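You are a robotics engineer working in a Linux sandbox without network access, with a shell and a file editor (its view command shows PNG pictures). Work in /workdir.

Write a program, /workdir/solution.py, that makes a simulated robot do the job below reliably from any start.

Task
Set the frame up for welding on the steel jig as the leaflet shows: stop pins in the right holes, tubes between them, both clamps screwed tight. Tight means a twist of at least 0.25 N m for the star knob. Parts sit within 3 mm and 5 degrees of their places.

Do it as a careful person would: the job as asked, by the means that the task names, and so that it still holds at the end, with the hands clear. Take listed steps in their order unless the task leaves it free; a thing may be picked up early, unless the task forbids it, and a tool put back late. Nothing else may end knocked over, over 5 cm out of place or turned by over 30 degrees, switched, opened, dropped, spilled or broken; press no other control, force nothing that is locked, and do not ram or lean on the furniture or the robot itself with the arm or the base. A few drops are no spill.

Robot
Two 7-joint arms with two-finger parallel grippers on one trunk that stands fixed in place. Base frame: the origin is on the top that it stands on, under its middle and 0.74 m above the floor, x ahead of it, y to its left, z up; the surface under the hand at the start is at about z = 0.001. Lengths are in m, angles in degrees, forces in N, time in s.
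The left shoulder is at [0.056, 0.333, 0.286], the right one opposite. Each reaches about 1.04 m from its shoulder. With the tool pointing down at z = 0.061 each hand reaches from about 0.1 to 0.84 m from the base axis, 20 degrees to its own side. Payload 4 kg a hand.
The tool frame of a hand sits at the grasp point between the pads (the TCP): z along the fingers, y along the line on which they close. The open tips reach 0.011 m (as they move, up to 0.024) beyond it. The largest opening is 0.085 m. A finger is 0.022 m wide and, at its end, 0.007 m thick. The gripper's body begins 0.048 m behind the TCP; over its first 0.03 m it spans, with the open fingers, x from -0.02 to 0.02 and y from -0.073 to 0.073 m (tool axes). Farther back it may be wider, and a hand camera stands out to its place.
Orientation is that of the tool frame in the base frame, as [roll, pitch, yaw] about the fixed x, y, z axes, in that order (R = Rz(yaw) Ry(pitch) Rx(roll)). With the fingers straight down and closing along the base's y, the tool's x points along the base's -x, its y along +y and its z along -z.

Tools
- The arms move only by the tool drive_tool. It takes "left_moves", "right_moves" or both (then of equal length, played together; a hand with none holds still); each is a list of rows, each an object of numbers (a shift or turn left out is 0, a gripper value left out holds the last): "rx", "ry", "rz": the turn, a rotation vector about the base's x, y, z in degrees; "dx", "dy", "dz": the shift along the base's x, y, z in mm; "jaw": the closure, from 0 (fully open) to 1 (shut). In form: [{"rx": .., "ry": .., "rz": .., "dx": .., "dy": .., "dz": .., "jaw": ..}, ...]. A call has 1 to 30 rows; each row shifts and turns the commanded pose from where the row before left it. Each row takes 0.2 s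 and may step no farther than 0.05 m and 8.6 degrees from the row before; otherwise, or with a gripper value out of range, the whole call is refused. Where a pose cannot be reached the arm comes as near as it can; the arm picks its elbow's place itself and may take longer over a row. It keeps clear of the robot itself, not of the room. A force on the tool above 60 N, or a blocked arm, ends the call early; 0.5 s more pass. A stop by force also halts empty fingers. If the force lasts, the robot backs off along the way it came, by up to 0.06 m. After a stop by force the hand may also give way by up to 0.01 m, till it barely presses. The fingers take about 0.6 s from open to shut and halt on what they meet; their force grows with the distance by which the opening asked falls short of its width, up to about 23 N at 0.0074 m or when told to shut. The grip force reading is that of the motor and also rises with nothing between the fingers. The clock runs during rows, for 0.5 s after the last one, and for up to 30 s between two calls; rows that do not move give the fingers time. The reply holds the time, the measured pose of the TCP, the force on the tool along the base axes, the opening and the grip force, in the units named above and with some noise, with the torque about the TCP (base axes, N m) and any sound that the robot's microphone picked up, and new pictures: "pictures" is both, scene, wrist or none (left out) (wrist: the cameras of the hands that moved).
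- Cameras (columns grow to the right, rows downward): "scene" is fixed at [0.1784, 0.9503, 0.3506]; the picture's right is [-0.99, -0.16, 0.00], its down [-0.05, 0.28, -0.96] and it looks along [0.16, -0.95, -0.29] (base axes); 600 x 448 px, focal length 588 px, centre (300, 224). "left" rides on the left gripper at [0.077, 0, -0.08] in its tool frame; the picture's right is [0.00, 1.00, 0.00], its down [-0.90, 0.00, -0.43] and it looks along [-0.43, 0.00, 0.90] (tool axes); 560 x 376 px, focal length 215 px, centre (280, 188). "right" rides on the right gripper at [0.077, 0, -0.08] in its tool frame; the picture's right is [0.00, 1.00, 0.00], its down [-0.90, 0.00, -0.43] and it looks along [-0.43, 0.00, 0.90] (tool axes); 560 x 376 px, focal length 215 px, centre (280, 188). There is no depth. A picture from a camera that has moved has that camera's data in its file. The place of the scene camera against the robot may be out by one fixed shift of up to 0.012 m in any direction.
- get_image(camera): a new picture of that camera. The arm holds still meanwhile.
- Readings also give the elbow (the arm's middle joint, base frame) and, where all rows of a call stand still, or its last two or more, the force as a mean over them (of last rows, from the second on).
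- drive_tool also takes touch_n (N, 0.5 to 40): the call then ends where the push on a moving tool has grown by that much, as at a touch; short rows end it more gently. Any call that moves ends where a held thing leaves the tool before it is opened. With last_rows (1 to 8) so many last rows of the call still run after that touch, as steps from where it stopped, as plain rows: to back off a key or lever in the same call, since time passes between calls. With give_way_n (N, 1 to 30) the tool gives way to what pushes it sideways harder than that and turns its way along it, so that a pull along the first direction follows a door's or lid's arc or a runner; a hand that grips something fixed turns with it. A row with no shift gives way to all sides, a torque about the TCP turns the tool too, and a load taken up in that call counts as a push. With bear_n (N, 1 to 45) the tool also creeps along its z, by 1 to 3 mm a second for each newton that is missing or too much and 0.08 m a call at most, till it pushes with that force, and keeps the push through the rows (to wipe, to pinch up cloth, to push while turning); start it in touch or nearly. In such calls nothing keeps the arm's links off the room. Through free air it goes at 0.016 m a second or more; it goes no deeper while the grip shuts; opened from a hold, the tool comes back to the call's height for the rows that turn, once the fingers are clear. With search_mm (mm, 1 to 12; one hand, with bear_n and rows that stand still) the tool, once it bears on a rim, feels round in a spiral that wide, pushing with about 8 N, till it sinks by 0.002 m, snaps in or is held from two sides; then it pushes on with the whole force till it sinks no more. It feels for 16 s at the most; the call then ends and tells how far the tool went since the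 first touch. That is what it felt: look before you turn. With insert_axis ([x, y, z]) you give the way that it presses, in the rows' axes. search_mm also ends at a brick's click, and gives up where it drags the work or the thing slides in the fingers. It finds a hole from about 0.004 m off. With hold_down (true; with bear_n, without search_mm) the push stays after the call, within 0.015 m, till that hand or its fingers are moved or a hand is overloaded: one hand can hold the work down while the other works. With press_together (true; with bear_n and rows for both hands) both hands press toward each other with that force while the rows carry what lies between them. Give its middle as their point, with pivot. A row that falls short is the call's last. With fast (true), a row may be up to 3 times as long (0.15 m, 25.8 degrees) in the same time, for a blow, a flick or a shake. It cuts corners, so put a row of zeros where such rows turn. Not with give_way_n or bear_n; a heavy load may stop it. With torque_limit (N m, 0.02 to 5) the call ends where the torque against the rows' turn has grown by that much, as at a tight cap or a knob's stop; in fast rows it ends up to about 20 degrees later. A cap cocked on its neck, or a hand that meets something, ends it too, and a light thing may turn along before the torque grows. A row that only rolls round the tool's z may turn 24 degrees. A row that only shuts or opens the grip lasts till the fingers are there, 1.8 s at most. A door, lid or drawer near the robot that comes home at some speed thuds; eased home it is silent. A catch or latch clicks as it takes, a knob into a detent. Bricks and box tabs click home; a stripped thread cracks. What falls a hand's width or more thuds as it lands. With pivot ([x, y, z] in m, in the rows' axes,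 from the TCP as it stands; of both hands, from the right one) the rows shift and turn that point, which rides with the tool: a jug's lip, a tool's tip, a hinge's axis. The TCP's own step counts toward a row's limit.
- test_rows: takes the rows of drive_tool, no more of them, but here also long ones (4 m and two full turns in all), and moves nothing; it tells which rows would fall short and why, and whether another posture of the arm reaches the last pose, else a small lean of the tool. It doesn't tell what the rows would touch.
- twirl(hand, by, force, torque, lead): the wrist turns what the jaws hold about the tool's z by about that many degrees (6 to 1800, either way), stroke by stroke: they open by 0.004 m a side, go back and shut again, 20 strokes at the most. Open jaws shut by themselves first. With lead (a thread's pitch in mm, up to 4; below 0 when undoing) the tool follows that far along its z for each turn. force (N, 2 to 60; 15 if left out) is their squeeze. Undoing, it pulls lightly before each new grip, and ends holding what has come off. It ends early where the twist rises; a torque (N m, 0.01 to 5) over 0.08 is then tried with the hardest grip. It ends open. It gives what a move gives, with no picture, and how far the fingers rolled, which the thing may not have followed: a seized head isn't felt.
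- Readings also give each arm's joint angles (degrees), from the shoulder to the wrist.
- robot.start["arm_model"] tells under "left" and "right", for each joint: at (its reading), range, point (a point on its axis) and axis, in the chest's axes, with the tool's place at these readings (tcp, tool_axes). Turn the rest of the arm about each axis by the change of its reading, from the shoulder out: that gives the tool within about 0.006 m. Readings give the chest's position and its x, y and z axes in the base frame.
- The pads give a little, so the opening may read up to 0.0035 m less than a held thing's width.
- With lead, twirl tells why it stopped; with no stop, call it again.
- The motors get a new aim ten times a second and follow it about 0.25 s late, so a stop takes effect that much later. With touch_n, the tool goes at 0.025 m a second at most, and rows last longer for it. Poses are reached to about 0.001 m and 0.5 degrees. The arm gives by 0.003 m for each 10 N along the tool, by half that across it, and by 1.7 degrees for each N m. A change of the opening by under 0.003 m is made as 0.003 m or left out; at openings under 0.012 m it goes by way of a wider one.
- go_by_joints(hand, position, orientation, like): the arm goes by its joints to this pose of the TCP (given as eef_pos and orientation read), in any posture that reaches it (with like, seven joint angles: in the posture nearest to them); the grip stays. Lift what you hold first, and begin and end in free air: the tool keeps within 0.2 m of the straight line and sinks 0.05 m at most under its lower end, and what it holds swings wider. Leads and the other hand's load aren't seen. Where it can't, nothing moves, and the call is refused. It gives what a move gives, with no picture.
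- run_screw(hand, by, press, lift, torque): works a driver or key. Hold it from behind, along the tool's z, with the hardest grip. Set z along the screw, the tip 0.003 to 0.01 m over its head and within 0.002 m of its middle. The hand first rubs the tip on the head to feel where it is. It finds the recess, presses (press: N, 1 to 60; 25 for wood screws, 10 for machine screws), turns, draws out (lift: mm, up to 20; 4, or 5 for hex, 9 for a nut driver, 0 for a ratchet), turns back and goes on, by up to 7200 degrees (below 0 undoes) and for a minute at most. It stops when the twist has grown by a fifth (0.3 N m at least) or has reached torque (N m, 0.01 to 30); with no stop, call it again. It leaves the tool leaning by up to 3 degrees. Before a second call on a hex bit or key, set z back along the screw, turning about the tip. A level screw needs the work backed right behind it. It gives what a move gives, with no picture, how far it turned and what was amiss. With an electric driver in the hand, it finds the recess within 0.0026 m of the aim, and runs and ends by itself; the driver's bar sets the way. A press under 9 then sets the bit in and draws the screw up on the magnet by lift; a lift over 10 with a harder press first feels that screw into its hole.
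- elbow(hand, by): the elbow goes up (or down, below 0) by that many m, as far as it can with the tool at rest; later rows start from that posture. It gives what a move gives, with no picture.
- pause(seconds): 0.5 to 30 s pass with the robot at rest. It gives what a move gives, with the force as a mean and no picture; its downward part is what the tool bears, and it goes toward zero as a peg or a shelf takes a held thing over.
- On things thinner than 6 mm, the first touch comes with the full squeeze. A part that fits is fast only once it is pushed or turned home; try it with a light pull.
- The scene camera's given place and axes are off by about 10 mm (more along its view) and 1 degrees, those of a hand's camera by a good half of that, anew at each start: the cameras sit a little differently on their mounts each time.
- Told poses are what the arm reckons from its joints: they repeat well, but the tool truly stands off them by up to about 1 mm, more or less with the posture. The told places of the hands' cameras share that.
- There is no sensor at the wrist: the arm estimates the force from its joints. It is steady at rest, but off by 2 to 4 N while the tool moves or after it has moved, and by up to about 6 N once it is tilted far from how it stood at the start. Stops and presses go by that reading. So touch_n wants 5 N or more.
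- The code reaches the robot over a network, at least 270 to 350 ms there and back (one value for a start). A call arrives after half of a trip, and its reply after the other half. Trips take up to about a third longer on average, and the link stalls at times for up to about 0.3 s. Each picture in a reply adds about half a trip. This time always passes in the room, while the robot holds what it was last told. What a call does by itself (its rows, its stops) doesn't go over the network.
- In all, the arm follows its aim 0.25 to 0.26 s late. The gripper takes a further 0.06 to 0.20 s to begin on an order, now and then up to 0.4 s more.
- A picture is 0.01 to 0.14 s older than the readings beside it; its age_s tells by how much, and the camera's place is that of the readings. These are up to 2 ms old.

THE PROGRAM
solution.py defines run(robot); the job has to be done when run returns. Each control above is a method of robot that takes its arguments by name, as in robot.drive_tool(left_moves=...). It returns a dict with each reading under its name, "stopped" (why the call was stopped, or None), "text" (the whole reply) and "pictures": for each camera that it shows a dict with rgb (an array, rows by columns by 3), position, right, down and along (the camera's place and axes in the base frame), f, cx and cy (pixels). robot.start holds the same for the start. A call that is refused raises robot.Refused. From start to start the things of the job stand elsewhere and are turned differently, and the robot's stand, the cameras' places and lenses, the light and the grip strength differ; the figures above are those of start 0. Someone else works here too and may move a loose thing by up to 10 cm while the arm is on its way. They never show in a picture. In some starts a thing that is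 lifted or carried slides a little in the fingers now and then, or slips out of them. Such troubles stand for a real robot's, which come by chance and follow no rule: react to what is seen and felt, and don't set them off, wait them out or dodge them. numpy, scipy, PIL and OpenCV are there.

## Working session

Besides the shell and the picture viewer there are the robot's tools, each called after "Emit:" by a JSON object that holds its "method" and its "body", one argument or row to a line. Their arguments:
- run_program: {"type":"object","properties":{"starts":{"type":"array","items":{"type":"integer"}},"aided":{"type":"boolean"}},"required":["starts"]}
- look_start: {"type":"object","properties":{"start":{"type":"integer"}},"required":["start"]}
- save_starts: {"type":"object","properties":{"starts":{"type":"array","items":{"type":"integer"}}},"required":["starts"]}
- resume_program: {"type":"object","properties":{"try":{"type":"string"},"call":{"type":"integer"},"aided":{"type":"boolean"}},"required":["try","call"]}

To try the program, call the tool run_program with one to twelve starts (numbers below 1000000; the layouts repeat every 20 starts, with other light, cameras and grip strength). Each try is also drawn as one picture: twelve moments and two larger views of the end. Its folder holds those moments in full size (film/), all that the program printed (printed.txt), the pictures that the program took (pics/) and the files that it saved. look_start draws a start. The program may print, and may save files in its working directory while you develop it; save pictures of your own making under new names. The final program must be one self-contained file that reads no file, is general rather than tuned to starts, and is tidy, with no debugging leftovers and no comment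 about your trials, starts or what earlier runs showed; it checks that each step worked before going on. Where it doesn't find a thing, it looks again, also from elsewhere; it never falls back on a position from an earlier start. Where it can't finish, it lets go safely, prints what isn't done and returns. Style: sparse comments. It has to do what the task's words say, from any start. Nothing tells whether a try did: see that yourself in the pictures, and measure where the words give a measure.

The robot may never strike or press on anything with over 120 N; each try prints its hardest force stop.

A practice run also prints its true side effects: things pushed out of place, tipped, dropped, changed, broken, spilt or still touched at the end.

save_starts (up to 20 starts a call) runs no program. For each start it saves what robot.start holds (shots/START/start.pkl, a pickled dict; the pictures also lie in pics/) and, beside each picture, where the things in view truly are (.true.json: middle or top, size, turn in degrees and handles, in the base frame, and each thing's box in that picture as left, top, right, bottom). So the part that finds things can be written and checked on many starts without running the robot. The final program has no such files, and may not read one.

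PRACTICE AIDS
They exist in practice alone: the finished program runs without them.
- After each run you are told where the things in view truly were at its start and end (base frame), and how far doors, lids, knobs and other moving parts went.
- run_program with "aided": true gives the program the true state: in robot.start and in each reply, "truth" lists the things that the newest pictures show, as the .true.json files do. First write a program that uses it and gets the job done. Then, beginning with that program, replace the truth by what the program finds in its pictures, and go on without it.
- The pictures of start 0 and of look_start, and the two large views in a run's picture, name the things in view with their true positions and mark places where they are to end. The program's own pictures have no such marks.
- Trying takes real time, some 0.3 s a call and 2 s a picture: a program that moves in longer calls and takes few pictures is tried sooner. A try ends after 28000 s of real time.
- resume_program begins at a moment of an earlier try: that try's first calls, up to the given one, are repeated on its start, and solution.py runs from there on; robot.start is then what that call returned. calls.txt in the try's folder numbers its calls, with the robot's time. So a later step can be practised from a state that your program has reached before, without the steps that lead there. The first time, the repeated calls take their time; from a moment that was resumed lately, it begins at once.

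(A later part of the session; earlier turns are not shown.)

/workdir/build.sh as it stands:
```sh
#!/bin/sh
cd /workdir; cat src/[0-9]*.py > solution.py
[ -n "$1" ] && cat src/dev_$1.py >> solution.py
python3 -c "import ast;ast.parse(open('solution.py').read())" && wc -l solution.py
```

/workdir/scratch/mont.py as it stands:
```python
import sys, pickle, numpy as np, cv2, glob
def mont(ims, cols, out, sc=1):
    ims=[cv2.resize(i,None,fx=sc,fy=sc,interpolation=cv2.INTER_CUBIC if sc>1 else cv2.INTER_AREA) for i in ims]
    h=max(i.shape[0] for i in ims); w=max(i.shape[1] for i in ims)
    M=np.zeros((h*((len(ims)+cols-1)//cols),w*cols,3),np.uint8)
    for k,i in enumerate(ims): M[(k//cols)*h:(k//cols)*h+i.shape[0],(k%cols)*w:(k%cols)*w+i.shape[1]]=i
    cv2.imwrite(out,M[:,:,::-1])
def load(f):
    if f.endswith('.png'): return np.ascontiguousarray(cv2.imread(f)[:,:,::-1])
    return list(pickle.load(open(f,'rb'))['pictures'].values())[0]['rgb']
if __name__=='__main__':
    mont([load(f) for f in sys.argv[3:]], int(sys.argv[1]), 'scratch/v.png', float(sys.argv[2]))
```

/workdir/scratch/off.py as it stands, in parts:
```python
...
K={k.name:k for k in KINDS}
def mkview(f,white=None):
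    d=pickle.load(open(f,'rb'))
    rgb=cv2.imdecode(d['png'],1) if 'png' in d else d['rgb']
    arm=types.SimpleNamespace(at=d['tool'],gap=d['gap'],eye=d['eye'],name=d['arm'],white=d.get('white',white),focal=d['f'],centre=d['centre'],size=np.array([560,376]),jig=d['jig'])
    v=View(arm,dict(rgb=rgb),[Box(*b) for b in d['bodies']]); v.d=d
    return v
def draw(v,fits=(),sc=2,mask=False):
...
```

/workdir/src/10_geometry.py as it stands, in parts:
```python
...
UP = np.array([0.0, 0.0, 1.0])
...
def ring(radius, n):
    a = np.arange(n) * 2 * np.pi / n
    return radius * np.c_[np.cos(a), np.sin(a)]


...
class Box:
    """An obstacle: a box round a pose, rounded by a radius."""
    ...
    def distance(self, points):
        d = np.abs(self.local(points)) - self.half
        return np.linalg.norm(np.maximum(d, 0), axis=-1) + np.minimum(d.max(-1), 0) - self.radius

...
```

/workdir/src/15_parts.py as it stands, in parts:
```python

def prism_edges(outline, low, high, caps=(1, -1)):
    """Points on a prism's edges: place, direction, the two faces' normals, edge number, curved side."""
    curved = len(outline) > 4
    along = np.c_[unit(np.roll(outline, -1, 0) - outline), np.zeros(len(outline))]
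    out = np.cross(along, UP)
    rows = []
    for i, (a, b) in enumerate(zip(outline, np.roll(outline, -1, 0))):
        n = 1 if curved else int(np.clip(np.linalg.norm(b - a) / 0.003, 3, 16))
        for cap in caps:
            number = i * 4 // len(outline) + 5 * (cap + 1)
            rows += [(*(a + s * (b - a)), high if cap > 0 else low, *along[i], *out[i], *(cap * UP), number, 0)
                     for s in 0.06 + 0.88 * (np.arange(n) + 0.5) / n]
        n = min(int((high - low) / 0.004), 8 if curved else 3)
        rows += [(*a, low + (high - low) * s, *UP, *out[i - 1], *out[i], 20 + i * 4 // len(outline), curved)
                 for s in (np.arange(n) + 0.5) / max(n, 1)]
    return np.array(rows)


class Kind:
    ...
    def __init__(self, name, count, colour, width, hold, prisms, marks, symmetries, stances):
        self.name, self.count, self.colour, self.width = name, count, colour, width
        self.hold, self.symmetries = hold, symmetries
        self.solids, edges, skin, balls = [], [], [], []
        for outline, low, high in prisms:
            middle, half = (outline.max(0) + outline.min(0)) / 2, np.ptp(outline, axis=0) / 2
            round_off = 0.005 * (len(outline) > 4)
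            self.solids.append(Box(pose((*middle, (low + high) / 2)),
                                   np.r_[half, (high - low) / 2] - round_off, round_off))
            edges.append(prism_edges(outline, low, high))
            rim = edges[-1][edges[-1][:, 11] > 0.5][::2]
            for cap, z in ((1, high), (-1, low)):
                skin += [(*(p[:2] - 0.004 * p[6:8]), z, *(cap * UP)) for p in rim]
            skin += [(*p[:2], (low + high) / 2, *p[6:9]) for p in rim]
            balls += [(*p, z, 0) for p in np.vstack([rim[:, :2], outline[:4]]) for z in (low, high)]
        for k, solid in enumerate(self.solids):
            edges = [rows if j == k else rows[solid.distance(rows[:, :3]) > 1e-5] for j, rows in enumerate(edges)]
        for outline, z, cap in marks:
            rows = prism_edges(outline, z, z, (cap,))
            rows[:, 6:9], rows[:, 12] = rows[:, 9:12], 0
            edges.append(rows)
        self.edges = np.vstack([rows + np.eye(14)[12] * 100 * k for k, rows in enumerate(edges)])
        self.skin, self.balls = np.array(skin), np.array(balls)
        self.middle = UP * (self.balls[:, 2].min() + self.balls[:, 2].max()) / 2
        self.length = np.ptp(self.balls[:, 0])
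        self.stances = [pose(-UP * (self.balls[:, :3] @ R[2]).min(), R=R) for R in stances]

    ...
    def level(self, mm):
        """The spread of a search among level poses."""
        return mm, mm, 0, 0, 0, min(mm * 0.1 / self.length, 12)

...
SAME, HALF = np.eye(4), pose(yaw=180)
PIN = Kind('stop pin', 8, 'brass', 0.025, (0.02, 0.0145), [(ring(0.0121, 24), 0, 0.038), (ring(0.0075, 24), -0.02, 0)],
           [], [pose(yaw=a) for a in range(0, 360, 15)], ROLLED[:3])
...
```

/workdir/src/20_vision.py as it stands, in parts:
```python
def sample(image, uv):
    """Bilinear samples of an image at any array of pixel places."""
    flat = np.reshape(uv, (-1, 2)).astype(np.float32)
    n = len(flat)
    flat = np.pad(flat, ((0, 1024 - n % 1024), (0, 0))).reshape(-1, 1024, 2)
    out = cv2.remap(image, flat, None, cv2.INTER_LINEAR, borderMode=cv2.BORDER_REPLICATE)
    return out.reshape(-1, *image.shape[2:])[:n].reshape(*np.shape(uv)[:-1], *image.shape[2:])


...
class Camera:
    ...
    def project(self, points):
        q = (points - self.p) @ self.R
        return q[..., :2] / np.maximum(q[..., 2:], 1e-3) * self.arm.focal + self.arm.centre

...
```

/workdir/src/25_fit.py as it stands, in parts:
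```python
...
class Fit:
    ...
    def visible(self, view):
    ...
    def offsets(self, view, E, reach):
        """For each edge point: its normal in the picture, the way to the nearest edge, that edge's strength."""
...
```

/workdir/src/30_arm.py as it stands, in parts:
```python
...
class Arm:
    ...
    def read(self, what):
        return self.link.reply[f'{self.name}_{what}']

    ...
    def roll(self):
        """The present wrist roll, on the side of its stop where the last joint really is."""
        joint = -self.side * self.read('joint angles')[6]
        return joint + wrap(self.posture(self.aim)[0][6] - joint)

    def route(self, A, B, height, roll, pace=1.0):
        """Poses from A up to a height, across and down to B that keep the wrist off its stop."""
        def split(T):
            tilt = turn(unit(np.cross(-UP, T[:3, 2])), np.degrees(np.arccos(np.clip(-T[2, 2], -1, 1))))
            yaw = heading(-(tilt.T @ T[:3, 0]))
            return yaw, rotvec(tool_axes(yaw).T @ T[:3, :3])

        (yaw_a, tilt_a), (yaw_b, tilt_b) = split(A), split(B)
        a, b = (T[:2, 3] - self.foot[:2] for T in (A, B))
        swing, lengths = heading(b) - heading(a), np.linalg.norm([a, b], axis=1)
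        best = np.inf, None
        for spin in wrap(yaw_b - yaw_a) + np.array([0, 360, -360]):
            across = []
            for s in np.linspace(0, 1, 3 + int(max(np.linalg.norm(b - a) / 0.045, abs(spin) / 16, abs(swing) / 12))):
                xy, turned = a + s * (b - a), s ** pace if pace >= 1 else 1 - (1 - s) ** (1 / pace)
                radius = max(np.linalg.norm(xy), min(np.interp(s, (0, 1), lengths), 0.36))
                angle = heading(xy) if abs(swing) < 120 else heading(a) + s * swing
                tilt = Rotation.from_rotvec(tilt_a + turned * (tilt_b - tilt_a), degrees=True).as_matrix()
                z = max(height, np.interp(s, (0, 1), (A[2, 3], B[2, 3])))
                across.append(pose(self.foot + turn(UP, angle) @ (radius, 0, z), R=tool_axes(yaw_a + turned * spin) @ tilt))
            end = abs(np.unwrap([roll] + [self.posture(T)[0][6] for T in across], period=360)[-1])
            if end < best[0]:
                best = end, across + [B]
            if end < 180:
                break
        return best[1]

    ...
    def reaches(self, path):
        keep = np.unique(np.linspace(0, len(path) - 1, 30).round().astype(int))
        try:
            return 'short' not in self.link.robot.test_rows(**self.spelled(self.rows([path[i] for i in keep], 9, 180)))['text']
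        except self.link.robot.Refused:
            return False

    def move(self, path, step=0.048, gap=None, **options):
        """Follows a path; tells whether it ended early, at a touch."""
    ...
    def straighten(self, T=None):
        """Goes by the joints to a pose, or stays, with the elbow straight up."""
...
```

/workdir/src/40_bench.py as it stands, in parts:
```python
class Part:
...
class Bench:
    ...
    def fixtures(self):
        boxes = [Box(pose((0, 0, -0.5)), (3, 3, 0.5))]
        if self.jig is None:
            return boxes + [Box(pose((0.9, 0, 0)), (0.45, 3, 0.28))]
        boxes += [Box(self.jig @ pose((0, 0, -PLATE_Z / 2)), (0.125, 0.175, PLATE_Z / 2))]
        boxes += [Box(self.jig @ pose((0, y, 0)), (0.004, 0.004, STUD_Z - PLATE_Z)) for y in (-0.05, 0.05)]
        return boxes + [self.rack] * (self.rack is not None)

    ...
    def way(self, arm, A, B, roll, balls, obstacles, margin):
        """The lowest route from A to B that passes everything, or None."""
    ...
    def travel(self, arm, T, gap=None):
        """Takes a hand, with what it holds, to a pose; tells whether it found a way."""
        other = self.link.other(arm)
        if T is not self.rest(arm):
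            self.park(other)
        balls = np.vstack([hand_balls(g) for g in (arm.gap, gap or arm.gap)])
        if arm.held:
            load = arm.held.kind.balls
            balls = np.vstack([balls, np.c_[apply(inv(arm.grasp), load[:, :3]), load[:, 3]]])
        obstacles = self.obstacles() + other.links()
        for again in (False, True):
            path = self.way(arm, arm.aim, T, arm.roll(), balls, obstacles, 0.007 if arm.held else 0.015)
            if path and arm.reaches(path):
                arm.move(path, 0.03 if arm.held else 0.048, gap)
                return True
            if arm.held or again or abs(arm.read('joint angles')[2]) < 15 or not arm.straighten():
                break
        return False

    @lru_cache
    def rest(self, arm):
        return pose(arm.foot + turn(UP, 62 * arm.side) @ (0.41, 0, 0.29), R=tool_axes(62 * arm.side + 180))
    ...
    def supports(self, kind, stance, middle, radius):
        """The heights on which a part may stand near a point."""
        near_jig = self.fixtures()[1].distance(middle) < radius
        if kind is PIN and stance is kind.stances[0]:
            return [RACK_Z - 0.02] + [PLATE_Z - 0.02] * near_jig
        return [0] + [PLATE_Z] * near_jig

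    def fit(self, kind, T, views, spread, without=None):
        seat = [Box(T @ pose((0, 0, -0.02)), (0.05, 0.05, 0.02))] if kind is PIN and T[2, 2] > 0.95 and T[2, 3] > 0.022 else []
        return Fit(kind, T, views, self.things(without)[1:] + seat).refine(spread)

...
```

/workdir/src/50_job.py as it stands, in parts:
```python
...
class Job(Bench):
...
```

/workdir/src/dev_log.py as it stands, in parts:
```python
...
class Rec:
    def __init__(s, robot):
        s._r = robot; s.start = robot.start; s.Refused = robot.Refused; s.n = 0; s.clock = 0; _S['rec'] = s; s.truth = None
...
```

Emit:
{"method": "run_program", "body": {
  "starts": [1,2],
  "aided": true
}}

```text
start 1: the program crashed; ended at 206 s after 96 calls; force stops 0; side effects: none; picture: runs/008_start1/film.png
truly, at the start (base frame, m): stop pin middle [0.288, 0.464, 0.035], turned -90.0 degrees; stop pin middle [0.35, 0.464, 0.035], turned -90.0 degrees; stop pin middle [0.412, 0.464, 0.035], turned -90.0 degrees; stop pin middle [0.474, 0.464, 0.035], turned -90.0 degrees; stop pin middle [0.288, 0.406, 0.035], turned -90.0 degrees; stop pin middle [0.35, 0.406, 0.035], turned -90.0 degrees; stop pin middle [0.412, 0.406, 0.035], turned -90.0 degrees; stop pin middle [0.474, 0.406, 0.035], turned -90.0 degrees; long tube middle [0.395, 0.331, 0.013], turned 180.0 degrees; short tube middle [0.471, -0.197, 0.013], turned -1.0 degrees; long tube middle [0.389, -0.125, 0.013], turned 1.0 degrees; short tube middle [0.446, -0.253, 0.013], turned -3.0 degrees; cross tube middle [0.495, -0.312, 0.013], turned 79.0 degrees; clamp bar middle [0.142, -0.143, 0.008], turned 8.0 degrees; clamp bar middle [0.247, -0.314, 0.008], turned 30.0 degrees; star knob middle [0.49,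 0.565, 0.014], turned -48.0 degrees
truly, at the end (base frame, m): stop pin middle [0.288, 0.464, 0.035], turned -90.0 degrees; stop pin middle [0.35, 0.464, 0.035], turned -90.0 degrees; stop pin middle [0.412, 0.464, 0.035], turned -90.0 degrees; stop pin middle [0.474, 0.464, 0.035], turned -90.0 degrees; stop pin middle [0.288, 0.406, 0.035], turned -90.0 degrees; stop pin middle [0.35, 0.406, 0.035], turned -90.0 degrees; stop pin middle [0.412, 0.406, 0.035], turned -90.0 degrees; stop pin middle [0.474, 0.406, 0.035], turned -90.0 degrees; long tube middle [0.395, 0.331, 0.013], turned 180.0 degrees; short tube middle [0.471, -0.197, 0.013], turned -1.0 degrees; long tube middle [0.389, -0.125, 0.013], turned 1.0 degrees; short tube middle [0.446, -0.253, 0.013], turned -3.0 degrees; cross tube middle [0.495, -0.312, 0.013], turned 79.0 degrees; clamp bar middle [0.142, -0.143, 0.008], turned 8.0 degrees; clamp bar middle [0.247, -0.314, 0.008], turned 30.0 degrees; star knob middle [0.49, 0.565, 0.014], turned -48.0 degrees
trouble: the stop pin is not where it was expected
clock 205.4
Traceback (most recent call last):
  File "solution.py", line 1306, in work
    self.fill(slot)
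    ~~~~~~~~~^^^^^^
  File "solution.py", line 1350, in g
    try: r = f(self, *a, **k)
             ~^^^^^^^^^^^^^^^
  File "solution.py", line 1252, in fill
    if self.pick(part, plan):
       ~~~~~~~~~^^^^^^^^^^^^
  File "solution.py", line 1350, in g
    try: r = f(self, *a, **k)
             ~^^^^^^^^^^^^^^^
  File "solution.py", line 1142, in pick
    raise Gone(part, part.middle)
<run_path>.Gone: the stop pin is not where it was expected

During handling of the above exception, another exception occurred:

Traceback (most recent call last):
  File "solution.py", line 1388, in run
    try: _run(rec)
         ~~~~^^^^^
  File "solution.py", line 1317, in run
    job.work()
    ~~~~~~~~^^
  File "solution.py", line 1309, in work
    self.recover(trouble)
    ~~~~~~~~~~~~^^^^^^^^^
  File "solution.py", line 1350, in g
    try: r = f(self, *a, **k)
             ~^^^^^^^^^^^^^^^
  File "solution.py", line 1278, in recover
    self.seek(trouble.part.kind, trouble.near)
    ~~~~~~~~~^^^^^^^^^^^^^^^^^^^^^^^^^^^^^^^^^
  File "solution.py", line 1350, in g
    try: r = f(self, *a, **k)
             ~^^^^^^^^^^^^^^^
  File "solution.py", line 1288, in seek
    for level in self.supports(kind, stance, near, radius + 0.05)
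                 ~~~~~~~~~~~~~^^^^^^^^^^^^^^^^^^^^^^^^^^^^^^^^^^^
  File "solution.py", line 983, in supports
    return [RACK_Z - 0.02] + [PLATE_Z - 0.02] * near_jig
                             ~~~~~~~~~~~~~~~~~^~~~~~~~~~
TypeError: can't multiply sequence by non-int of type 'numpy.bool'

start 2: the program crashed; ended at 233 s after 99 calls; force stops 0; side effects: none; picture: runs/008_start2/film.png
truly, at the start (base frame, m): stop pin middle [0.288, 0.264, 0.035], turned -90.0 degrees; stop pin middle [0.35, 0.264, 0.035], turned -90.0 degrees; stop pin middle [0.412, 0.264, 0.035], turned -90.0 degrees; stop pin middle [0.474, 0.264, 0.035], turned -90.0 degrees; stop pin middle [0.288, 0.206, 0.035], turned -90.0 degrees; stop pin middle [0.35, 0.206, 0.035], turned -90.0 degrees; stop pin middle [0.412, 0.206, 0.035], turned -90.0 degrees; stop pin middle [0.474, 0.206, 0.035], turned -90.0 degrees; long tube middle [0.386, 0.141, 0.013], turned -177.0 degrees; short tube middle [0.506, -0.383, 0.013], turned 1.0 degrees; long tube middle [0.369, -0.316, 0.013], turned 0.0 degrees; short tube middle [0.434, -0.444, 0.013], turned 8.0 degrees; cross tube middle [0.534, -0.519, 0.013], turned -92.0 degrees; clamp bar middle [0.274, -0.469, 0.008], turned 74.0 degrees; clamp bar middle [0.204, -0.43, 0.008], turned 89.0 degrees; star knob middle [0.563, 0.232, 0.014], turned -41.0 degrees
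truly, at the end (base frame, m): stop pin middle [0.288, 0.264, 0.035], turned -90.0 degrees; stop pin middle [0.35, 0.264, 0.035], turned -90.0 degrees; stop pin middle [0.412, 0.264, 0.035], turned -90.0 degrees; stop pin middle [0.474, 0.264, 0.035], turned -90.0 degrees; stop pin middle [0.288, 0.206, 0.035], turned -90.0 degrees; stop pin middle [0.35, 0.206, 0.035], turned -90.0 degrees; stop pin middle [0.412, 0.206, 0.035], turned -90.0 degrees; stop pin middle [0.474, 0.206, 0.035], turned -90.0 degrees; long tube middle [0.386, 0.141, 0.013], turned -177.0 degrees; short tube middle [0.506, -0.383, 0.013], turned 1.0 degrees; long tube middle [0.369, -0.316, 0.013], turned 0.0 degrees; short tube middle [0.434, -0.444, 0.013], turned 8.0 degrees; cross tube middle [0.534, -0.519, 0.013], turned -92.0 degrees; clamp bar middle [0.274, -0.469, 0.008], turned 74.0 degrees; clamp bar middle [0.204, -0.43, 0.008], turned 89.0 degrees; star knob middle [0.157, 0.285, 0.014], turned 156.0 degrees
trouble: the stop pin is not where it was expected
clock 232.5
Traceback (most recent call last):
  File "solution.py", line 1306, in work
    self.fill(slot)
    ~~~~~~~~~^^^^^^
  File "solution.py", line 1350, in g
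    try: r = f(self, *a, **k)
             ~^^^^^^^^^^^^^^^
  File "solution.py", line 1252, in fill
    if self.pick(part, plan):
       ~~~~~~~~~^^^^^^^^^^^^
  File "solution.py", line 1350, in g
    try: r = f(self, *a, **k)
             ~^^^^^^^^^^^^^^^
  File "solution.py", line 1142, in pick
    raise Gone(part, part.middle)
<run_path>.Gone: the stop pin is not where it was expected

During handling of the above exception, another exception occurred:

Traceback (most recent call last):
  File "solution.py", line 1388, in run
    try: _run(rec)
         ~~~~^^^^^
  File "solution.py", line 1317, in run
    job.work()
    ~~~~~~~~^^
  File "solution.py", line 1309, in work
    self.recover(trouble)
    ~~~~~~~~~~~~^^^^^^^^^
  File "solution.py", line 1350, in g
    try: r = f(self, *a, **k)
             ~^^^^^^^^^^^^^^^
  File "solution.py", line 1278, in recover
    self.seek(trouble.part.kind, trouble.near)
    ~~~~~~~~~^^^^^^^^^^^^^^^^^^^^^^^^^^^^^^^^^
  File "solution.py", line 1350, in g
    try: r = f(self, *a, **k)
             ~^^^^^^^^^^^^^^^
  File "solution.py", line 1288, in seek
    for level in self.supports(kind, stance, near, radius + 0.05)
                 ~~~~~~~~~~~~~^^^^^^^^^^^^^^^^^^^^^^^^^^^^^^^^^^^
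  File "solution.py", line 983, in supports
    return [RACK_Z - 0.02] + [PLATE_Z - 0.02] * near_jig
                             ~~~~~~~~~~~~~~~~~^~~~~~~~~~
TypeError: can't multiply sequence by non-int of type 'numpy.bool'
```

```bash
cd /workdir; cut -c1-250 runs/008_start1/log.txt; cut -c1-250 runs/008_start2/log.txt | tail -22
```

```text
[7 11s]   view find_the_jig right [0.412 0.058 0.415] [ 37  26   9  74 -24  81  96]
[10 16s]   view calibrate right [ 0.185 -0.006  0.281] [ 56  16  -1 109   0  55 115]
[13 20s]   view calibrate right [0.214 0.224 0.232] [72 38  8 82 -6 60 65]
[16 25s]   view calibrate right [ 0.494 -0.034  0.321] [ 59  24  36  92 -15  68  14]
[19 29s]   view calibrate right [0.505 0.089 0.231] [ 70  47  42  74 -32  70 -38]
[22 33s]   view calibrate right [ 0.359 -0.023  0.281] [ 92  35  60  95 -32  69 -84]
[22 33s] calibrated right 5 (381.0 105.2 35.0 y0.0 t0.0) [ 0.0824  0.0032 -0.0826] [131.8857 138.9492 137.3535]
[28 51s]   view calibrate left [0.186 0.031 0.28 ] [ 19  19 -45 112  16  56  98]
[31 55s]   view calibrate left [ 0.353 -0.147  0.231] [ 38  39 -23  85  16  60  47]
[34 60s]   view calibrate left [0.498 0.066 0.32 ] [28 21 -4 94  2 66 -2]
[37 65s]   view calibrate left [0.429 0.347 0.23 ] [ 20  15  16 122  -6  43 -52]
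[40 69s]   view calibrate left [0.331 0.243 0.281] [  70    9   43  121   -8   53 -105]
[40 69s] calibrated left 5 (380.9 105.2 35.0 y-0.0 t0.0) [ 0.0794  0.0041 -0.0827] [122.5527 122.8633 119.0938]
[40 69s] leaflet [-0.245  0.195]
[43 73s]   view survey left [0.381 0.385 0.361] [  61   10   52  113   13   65 -106]
[48 88s]   view survey right [ 0.43  -0.276  0.361] [  8  15  30 105 -28  72 122]
[54 109s]   view survey left [ 0.207 -0.18   0.359] [ 39  25 -29  92  -6  55  58]
[61 131s]   view survey right [0.138 0.067 0.36 ] [ 59  14   3 104 -23  65 105]
[64 136s]   view survey right [0.205 0.311 0.36 ] [ 72  36  11  69 -25  66  65]
[70 150s]   view survey left [0.551 0.506 0.361] [-18  14  12 104 -18  46  40]
[73 155s]   view survey left [0.406 0.606 0.361] [-30  13  20  98  -5  70  52]
[76 163s]   view survey left [ 0.006 -0.18   0.36 ] [ 55  19 -40 103   4  45  26]
[82 180s]   view survey right [ 0.579 -0.275  0.362] [ 48  16  50 107 -17  44   9]
[85 185s]   view survey right [0.393 0.126 0.361] [ 72  18  27  99 -18  45  22]
[90 198s]   view survey left [0.47  0.757 0.359] [-28  31  28  74 -14  79  -4]
[90 198s]   part long tube (394.4 330.0 0.0 y179.5 t0.0) err[-0.6 -1.  -0.5] yaw180.0 tilt0
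[90 198s]   part star knob (489.8 564.0 0.0 y12.6 t0.0) err[-0.2 -1.  -0.5] yaw-48.0 tilt0
[90 198s]   part long tube (388.2 -125.1 0.0 y1.2 t0.0) err[-0.8 -0.1 -0.5] yaw1.0 tilt0
[90 198s]   part short tube (469.9 -196.9 -0.0 y-1.1 t0.0) err[-1.1  0.1 -0.5] yaw-1.0 tilt0
[90 198s]   part short tube (445.8 -251.9 0.0 y-3.3 t0.0) err[-0.2  1.1 -0.5] yaw-3.0 tilt0
[90 198s]   part cross tube (494.9 -312.0 0.0 y169.4 t0.0) err[-0.1  0.  -0.5] yaw79.0 tilt0
[90 198s]   part clamp bar (246.5 -314.0 -0.0 y29.8 t0.0) err[-0.5  0.  -0.5] yaw30.0 tilt0
[90 198s]   part clamp bar (141.9 -142.4 0.0 y7.8 t0.0) err[-0.1  0.6 -0.5] yaw8.0 tilt0
[90 198s]   part star knob (127.7 454.4 0.0 y34.4 t0.0) no truth
[90 198s] missing []
[90 198s] plan stop pin (411.5 406.4 26.0 y0.8 t0.0) ('left', '(411.5 406.4 55.0 y45.8 t180.0)', np.float64(0.037), 'G', array([-0.   ,  0.   ,  0.029]))
[93 202s]   view pick left [0.471 0.462 0.221] [  2  21  19 117 -10  43 -23]
[93 202s]    fit spot stop pin (413.1 406.7 26.0 y-0.1 t0.0) sh1.00 ag0.37 ti0.96 err[1.1 0.7 0. ] yaw-90.0 tilt0
[93 202s]    fit spot stop pin (413.1 406.7 26.0 y-5.7 t0.0) sh1.00 ag0.37 ti0.96 err[1.1 0.7 0. ] yaw-90.0 tilt0
[93 202s] pick raised the stop pin is not where it was expected
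[93 202s] fill raised the stop pin is not where it was expected
[96 205s]   view seek left [0.421 0.424 0.259] [ 49  16  51 131   8  28 -66]
[96 205s] end, cpu 19
[82 194s]   view survey right [-0.071 -0.424  0.361] [-49 -43  72 118  21  88 110]
[85 203s]   view survey right [ 0.585 -0.501  0.361] [109 -35 119  89  18  59  41]
[88 210s]   view survey right [ 0.367 -0.075  0.36 ] [145 -38  97 101  20  69  69]
[93 223s]   view survey left [0.471 0.555 0.359] [-30  16  -9  94   3  71 -40]
[93 223s]   part long tube (385.7 141.1 0.0 y-176.7 t0.0) err[-0.3  0.1 -0.5] yaw-177.0 tilt0
[93 223s]   part star knob (563.1 232.1 -0.0 y17.9 t0.0) no truth
[93 223s]   part star knob (157.1 285.6 -0.0 y34.9 t0.0) err[ 0.1  0.6 -0.5] yaw156.0 tilt0
[93 223s]   part long tube (368.8 -315.0 -0.0 y0.5 t0.0) err[-0.2  1.  -0.5] yaw0.0 tilt0
[93 223s]   part short tube (433.8 -442.6 0.0 y7.8 t0.0) err[-0.2  1.4 -0.5] yaw8.0 tilt0
[93 223s]   part short tube (505.8 -382.2 -0.0 y1.6 t0.0) err[-0.2  0.8 -0.5] yaw1.0 tilt0
[93 223s]   part clamp bar (274.1 -468.9 -0.0 y74.6 t0.0) err[ 0.1  0.1 -0.5] yaw74.0 tilt0
[93 223s]   part clamp bar (203.3 -430.0 0.0 y89.4 t0.0) err[-0.7  0.  -0.5] yaw89.0 tilt0
[93 223s]   part cross tube (534.0 -518.5 -0.0 y-1.4 t0.0) err[-0.   0.5 -0.5] yaw-92.0 tilt0
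[93 223s] missing []
[93 223s] plan stop pin (411.5 205.7 26.0 y5.1 t0.0) ('left', '(411.5 205.7 55.0 y50.1 t180.0)', np.float64(0.037), 'G', array([-0.   ,  0.   ,  0.029]))
[96 228s]   view pick left [0.455 0.268 0.223] [  5  23 -19 114  10  44 -80]
[96 228s]    fit spot stop pin (413.0 207.1 26.0 y12.9 t0.0) sh1.00 ag0.41 ti0.95 err[ 1.   1.1 -0. ] yaw-90.0 tilt0
[96 228s]    fit spot stop pin (412.9 207.1 26.0 y14.9 t0.0) sh1.00 ag0.40 ti0.95 err[0.9 1.1 0. ] yaw-90.0 tilt0
[96 228s] pick raised the stop pin is not where it was expected
[96 228s] fill raised the stop pin is not where it was expected
[99 232s]   view seek left [0.381 0.188 0.259] [  35   15  -16  127   37   41 -110]
[99 232s] end, cpu 23
```

```bash
cd /workdir/scratch && cat >> off.py <<'E'
def world(v):
    """A Job as it stood when the view was taken."""
    j=Job.__new__(Job); d=v.d
    class Fake:
        Refused=Exception; start=pickle.load(open('/workdir/shots/0/start.pkl','rb'))
    Job.__init__(j,Fake); j.jig=d['wjig']; j.rack=d['rack'] and Box(*d['rack']); j.leaflet=(-.22,.22)
    j.parts=[Part(K[n],T) for n,T,h in d['parts'] if not h]
    return j
def zoom(im,v,p,sc,w=210):
    u,x=(v.project(np.array(p))*sc).astype(int); im=np.pad(im,((w,w),(w,w),(0,0))); u=np.clip(u,0,im.shape[1]-2*w); x=np.clip(x,0,im.shape[0]-2*w)
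    return im[x:x+2*w,u:u+2*w].copy()
E
cat > t4.py <<'E'
from off import *
ims=[]
for f in ['../runs/008_start1/v0093_pick.pkl','../runs/008_start2/v0096_pick.pkl','../runs/008_start1/v0096_seek.pkl']:
    v=mkview(f); j=world(v)
    pins=sorted([p for p in j.parts if p.kind is PIN],key=lambda p:np.linalg.norm(p.T[:2,3]-v.tool[:2,3]))
    for p in pins[:4]:
        F=j.fit(PIN,p.T,[v],PIN.level(2),p); E,_=F.visible(v); n,o,s=F.offsets(v,E,3)
        print(F.T[:3,3],round(F.agreement,2),{int(k):(round(o[E[:,12]==k].mean(),1),round(s[E[:,12]==k].mean(),2)) for k in np.unique(E[:,12])}.__repr__().replace('np.float64','').replace('np.float32',''))
        ims.append(zoom(draw(v,[(F,(0,0,255))],5),v,p.middle,5))
mont(ims,4,'v.png')
E
python3 t4.py | cut -c1-330
```

```text
[0.413 0.407 0.026] 0.37 {0: ((0.8), (0.13)), 1: ((0.5), (0.16)), 3: ((0.9), (0.07)), 10: ((2.5), (0.49)), 11: ((1.5), (0.33)), 12: ((0.4), (0.41)), 13: ((1.4), (0.44)), 21: ((0.3), (0.17)), 23: ((-0.5), (0.2))}
[0.414 0.464 0.026] 0.52 {0: ((1.2), (0.14)), 3: ((1.3), (0.07)), 10: ((-2.8), (0.09)), 11: ((0.4), (0.26)), 12: ((0.8), (0.3)), 13: ((-2.6), (0.11)), 20: ((0.2), (0.22)), 23: ((-0.4), (0.18))}
[0.473 0.406 0.026] 0.4 {0: ((-1.5), (0.1)), 1: ((0.1), (0.08)), 10: ((0.3), (0.27)), 11: ((1.4), (0.15)), 12: ((-1.1), (0.11)), 13: ((1.2), (0.36)), 20: ((-0.0), (0.16)), 22: ((0.1), (0.1))}
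[0.35  0.406 0.026] 0.79 {0: ((-0.1), (0.25)), 3: ((0.1), (0.18)), 10: ((1.0), (0.46)), 11: ((-0.3), (0.5)), 21: ((0.4), (0.24)), 23: ((-0.0), (0.27))}
[0.413 0.207 0.026] 0.42 {0: ((0.5), (0.18)), 1: ((0.5), (0.28)), 3: ((0.2), (0.12)), 10: ((2.9), (0.91)), 11: ((0.9), (0.46)), 12: ((0.2), (0.82)), 13: ((0.6), (0.53)), 21: ((-0.1), (0.24)), 23: ((0.2), (0.27))}
[0.413 0.264 0.026] 0.51 {0: ((0.2), (0.13)), 10: ((2.5), (0.63)), 11: ((0.4), (0.34)), 12: ((1.5), (0.4)), 13: ((0.1), (0.36)), 21: ((-0.2), (0.26)), 23: ((0.3), (0.29))}
[0.351 0.207 0.026] 0.48 {0: ((0.1), (0.29)), 3: ((0.1), (0.3)), 10: ((1.5), (0.78)), 11: ((0.9), (0.47)), 21: ((-0.2), (0.27))}
[0.352 0.264 0.026] 0.41 {0: ((0.7), (0.33)), 3: ((0.8), (0.3)), 10: ((0.5), (0.31)), 11: ((0.1), (0.28)), 12: ((0.5), (0.35)), 13: ((0.1), (0.23)), 21: ((-0.1), (0.26)), 23: ((0.1), (0.25))}
[0.351 0.406 0.026] 0.41 {0: ((0.3), (0.15)), 3: ((0.5), (0.09)), 10: ((1.7), (0.44)), 11: ((0.8), (0.25)), 12: ((1.1), (0.28)), 13: ((1.0), (0.27)), 21: ((0.2), (0.17)), 23: ((-0.1), (0.14))}
[0.411 0.465 0.026] 0.31 {2: ((-1.8), (0.11)), 3: ((-1.9), (0.08)), 10: ((-0.0), (0.19)), 11: ((-0.2), (0.13)), 12: ((1.0), (0.33)), 13: ((-0.0), (0.35)), 22: ((-1.5), (0.2)), 23: ((0.9), (0.36))}
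[0.474 0.405 0.026] 0.31 {1: ((-1.2), (0.07)), 2: ((0.0), (0.07)), 10: ((0.6), (0.21)), 11: ((0.0), (0.15)), 12: ((0.3), (0.15)), 13: ((-3.3), (0.07)), 21: ((-0.5), (0.15)), 22: ((0.5), (0.07))}
[0.352 0.463 0.026] 0.39 {0: ((1.0), (0.16)), 3: ((0.5), (0.1)), 10: ((1.4), (0.43)), 11: ((0.0), (0.25)), 12: ((0.7), (0.3)), 13: ((2.8), (0.64)), 20: ((0.2), (0.25)), 22: ((-0.0), (0.18))}
```

View /workdir/scratch/v.png

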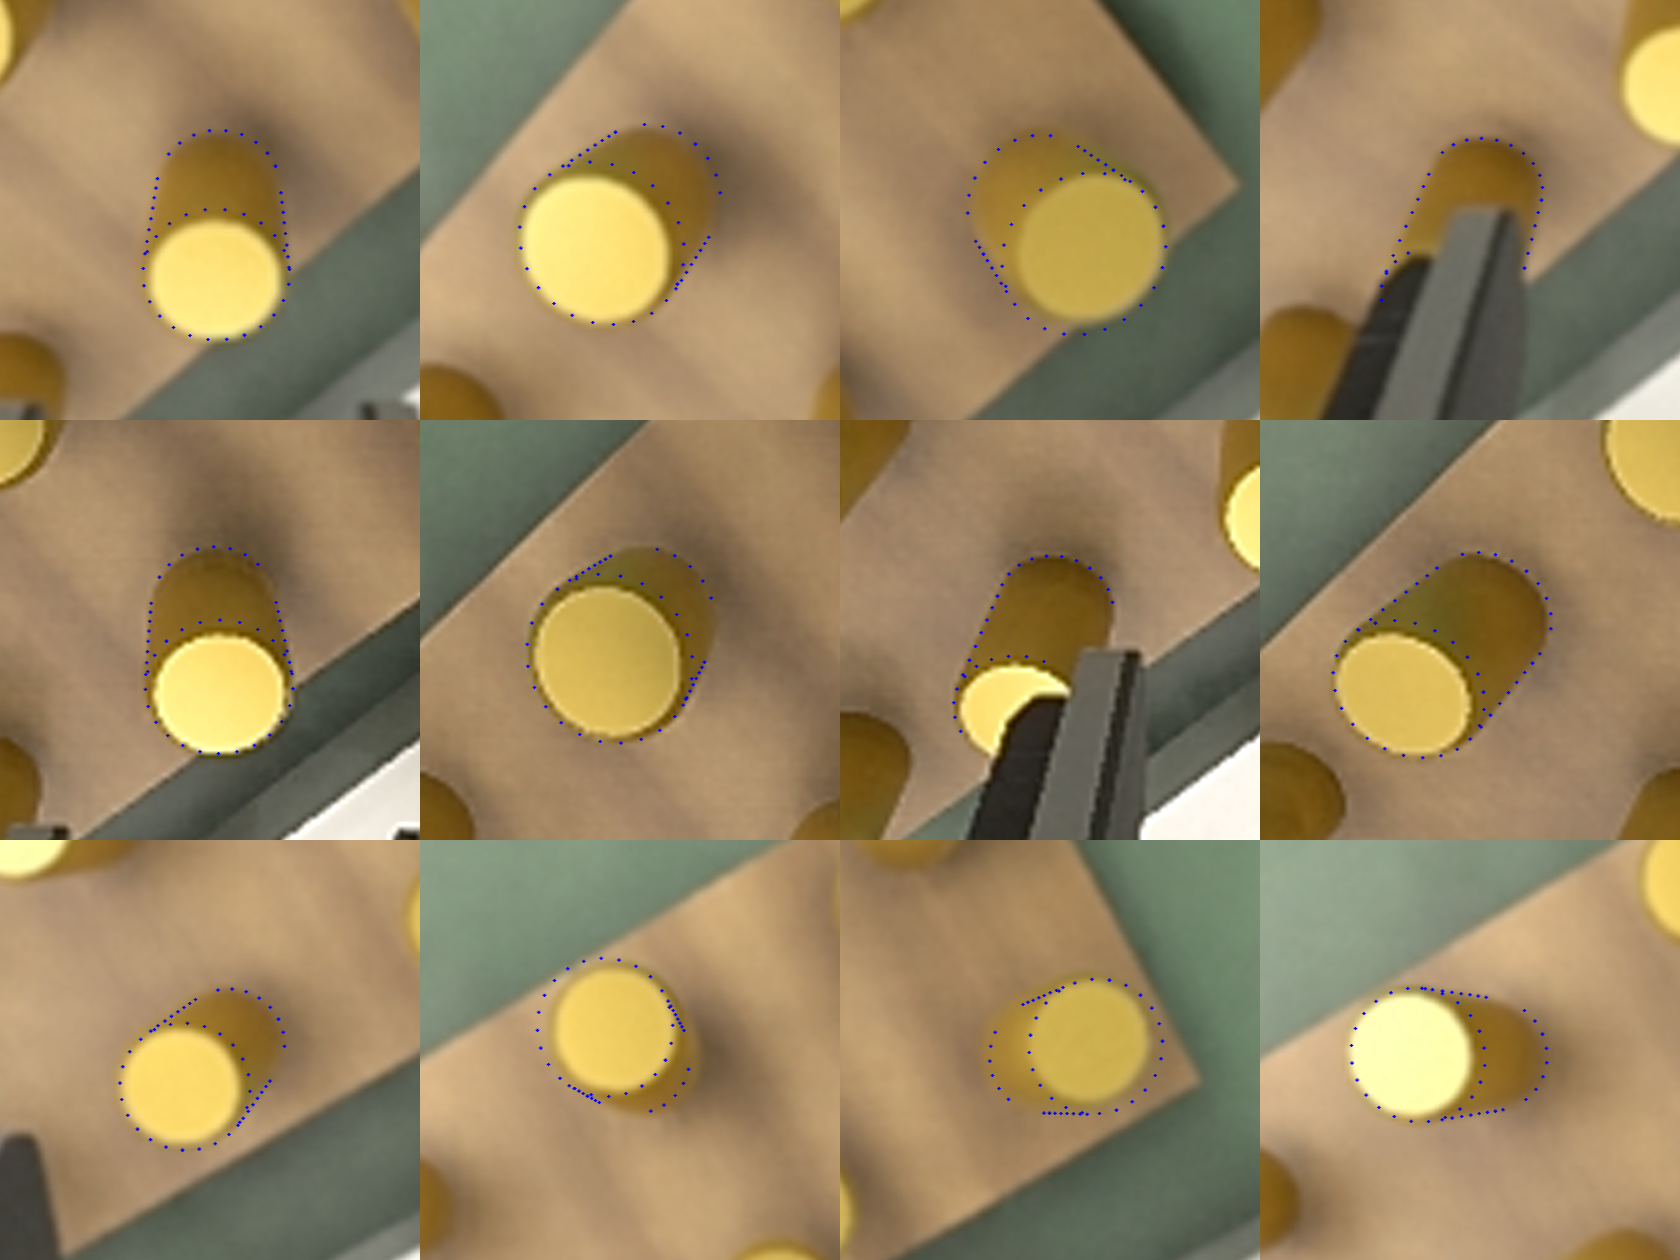

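```bash
cd /workdir && python3 - <<'E'
s=open('src/15_parts.py').read()
s=s.replace("def prism_edges(outline, low, high, caps=(1, -1)):","def prism_edges(outline, low, high, bevel=(0, 0), caps=(1, -1)):")
s=s.replace("rows += [(*(a + s * (b - a)), high if cap > 0 else low, *along[i], *out[i], *(cap * UP), number, 0)","inset, z = (bevel[1], high) if cap > 0 else (bevel[0], low)\n            rows += [(*(a + s * (b - a) - inset * out[i, :2]), z, *along[i], *out[i], *(cap * UP), number, 0)")
s=s.replace("for outline, low, high in prisms:","for outline, low, high, *bevel in prisms:").replace("edges.append(prism_edges(outline, low, high))","edges.append(prism_edges(outline, low, high, *bevel))")
s=s.replace("prism_edges(outline, z, z, (cap,))","prism_edges(outline, z, z, caps=(cap,))")
s=s.replace("[(ring(0.0121, 24), 0, 0.038), (ring(0.0075, 24), -0.02, 0)]","\n           [(ring(0.0125, 24), 0, 0.038, (0, 0.0014)), (ring(0.0075, 24), -0.02, 0, (0.001, 0))]")
open('src/15_parts.py','w').write(s)
s=open('src/40_bench.py').read()
s=s.replace("near_jig = self.fixtures()[1].distance(middle) < radius","near_jig = int(self.fixtures()[1].distance(middle) < radius)")
s=s.replace('''        for again in (False, True):
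            path = self.way(arm, arm.aim, T, arm.roll(), balls, obstacles, 0.007 if arm.held else 0.015)
            if path and arm.reaches(path):
                arm.move(path, 0.03 if arm.held else 0.048, gap)
                return True
            if arm.held or again or abs(arm.read('joint angles')[2]) < 15 or not arm.straighten():
                break
        return False
''','''        for again in (False, True):
            path = self.way(arm, arm.aim, T, arm.roll(), balls, obstacles, 0.007 if arm.held else 0.015)
            if path and arm.reaches(path):
                arm.move(path, 0.03 if arm.held else 0.048, gap)
                if not arm.held and arm.swivel() > 25:
                    arm.straighten()
                return True
            if arm.held or again or arm.swivel() < 8 or not arm.straighten():
                break
        return False
''')
open('src/40_bench.py','w').write(s)
s=open('src/30_arm.py').read()
s=s.replace('''    def route(self''','''    def swivel(self):
        return abs(self.read('joint angles')[2])

    def route(self''',1)
open('src/30_arm.py','w').write(s)
E
cd scratch; python3 t4.py | cut -c1-250; cd ..; ./build.sh log
```

```text
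[0.412 0.406 0.026] 0.99 {0: ((0.3), (0.11)), 1: ((0.2), (0.16)), 10: ((0.2), (0.46)), 11: ((0.2), (0.34)), 12: ((0.3), (0.35)), 13: ((0.5), (0.46)), 21: ((0.6), (0.17)), 23: ((-0.7), (0.21))}
[0.412 0.464 0.026] 0.98 {0: ((0.1), (0.15)), 3: ((0.4), (0.07)), 10: ((0.2), (0.44)), 11: ((0.6), (0.29)), 12: ((0.8), (0.3)), 13: ((0.4), (0.45)), 20: ((0.1), (0.22)), 23: ((-0.4), (0.19))}
[0.474 0.406 0.026] 0.95 {0: ((-0.1), (0.09)), 1: ((0.2), (0.08)), 10: ((0.4), (0.28)), 11: ((0.4), (0.14)), 12: ((0.6), (0.26)), 13: ((0.5), (0.32)), 20: ((-0.6), (0.06)), 22: ((0.3), (0.12))}
[0.35  0.406 0.026] 0.69 {0: ((-0.2), (0.24)), 1: ((0.1), (0.21)), 3: ((0.4), (0.17)), 11: ((-1.2), (0.54)), 21: ((0.9), (0.23)), 23: ((-0.2), (0.28))}
[0.412 0.206 0.026] 0.99 {0: ((-0.2), (0.17)), 1: ((0.0), (0.27)), 3: ((1.2), (0.1)), 10: ((0.5), (0.78)), 11: ((0.5), (0.6)), 12: ((0.3), (0.82)), 13: ((0.5), (0.76)), 21: ((0.0), (0.23)), 23: ((-0.3), (0.27))}
[0.412 0.264 0.026] 0.86 {0: ((0.1), (0.13)), 3: ((-0.2), (0.1)), 10: ((0.5), (0.58)), 11: ((1.0), (0.48)), 12: ((0.8), (0.39)), 13: ((0.3), (0.5)), 21: ((0.4), (0.28)), 23: ((0.2), (0.29))}
[0.35  0.206 0.026] 1.0 {0: ((-0.1), (0.29)), 3: ((0.1), (0.3)), 10: ((0.3), (0.78)), 11: ((0.2), (0.54)), 21: ((-0.1), (0.27))}
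[0.35  0.264 0.026] 1.0 {0: ((0.0), (0.32)), 3: ((0.1), (0.3)), 10: ((0.5), (0.7)), 11: ((0.6), (0.37)), 12: ((0.6), (0.35)), 13: ((0.6), (0.59)), 21: ((0.1), (0.25)), 23: ((-0.1), (0.26))}
[0.35  0.406 0.026] 0.97 {0: ((0.1), (0.15)), 3: ((0.1), (0.09)), 10: ((0.0), (0.41)), 11: ((0.2), (0.24)), 12: ((0.6), (0.28)), 13: ((0.6), (0.35)), 21: ((0.7), (0.17)), 23: ((-0.2), (0.13))}
[0.412 0.464 0.026] 0.88 {2: ((-0.1), (0.11)), 3: ((0.2), (0.06)), 10: ((0.9), (0.22)), 11: ((0.8), (0.2)), 12: ((0.3), (0.32)), 13: ((0.5), (0.39)), 22: ((-0.8), (0.18)), 23: ((0.2), (0.2))}
[0.474 0.406 0.026] 1.0 {1: ((0.2), (0.07)), 2: ((0.4), (0.07)), 10: ((0.6), (0.22)), 11: ((0.3), (0.16)), 12: ((0.5), (0.19)), 13: ((0.7), (0.23)), 21: ((-0.9), (0.12)), 22: ((0.8), (0.12))}
[0.35  0.464 0.026] 1.0 {0: ((0.4), (0.19)), 3: ((-0.1), (0.1)), 10: ((0.2), (0.43)), 11: ((0.3), (0.24)), 12: ((0.3), (0.35)), 13: ((0.2), (0.54)), 20: ((0.5), (0.25)), 22: ((-0.7), (0.25))}
1396 solution.py
```

```bash
cd /workdir && sed -i 's/(0, 0.0014))/(0, 0.0017))/' src/15_parts.py && ./build.sh log
```

```text
1396 solution.py
```

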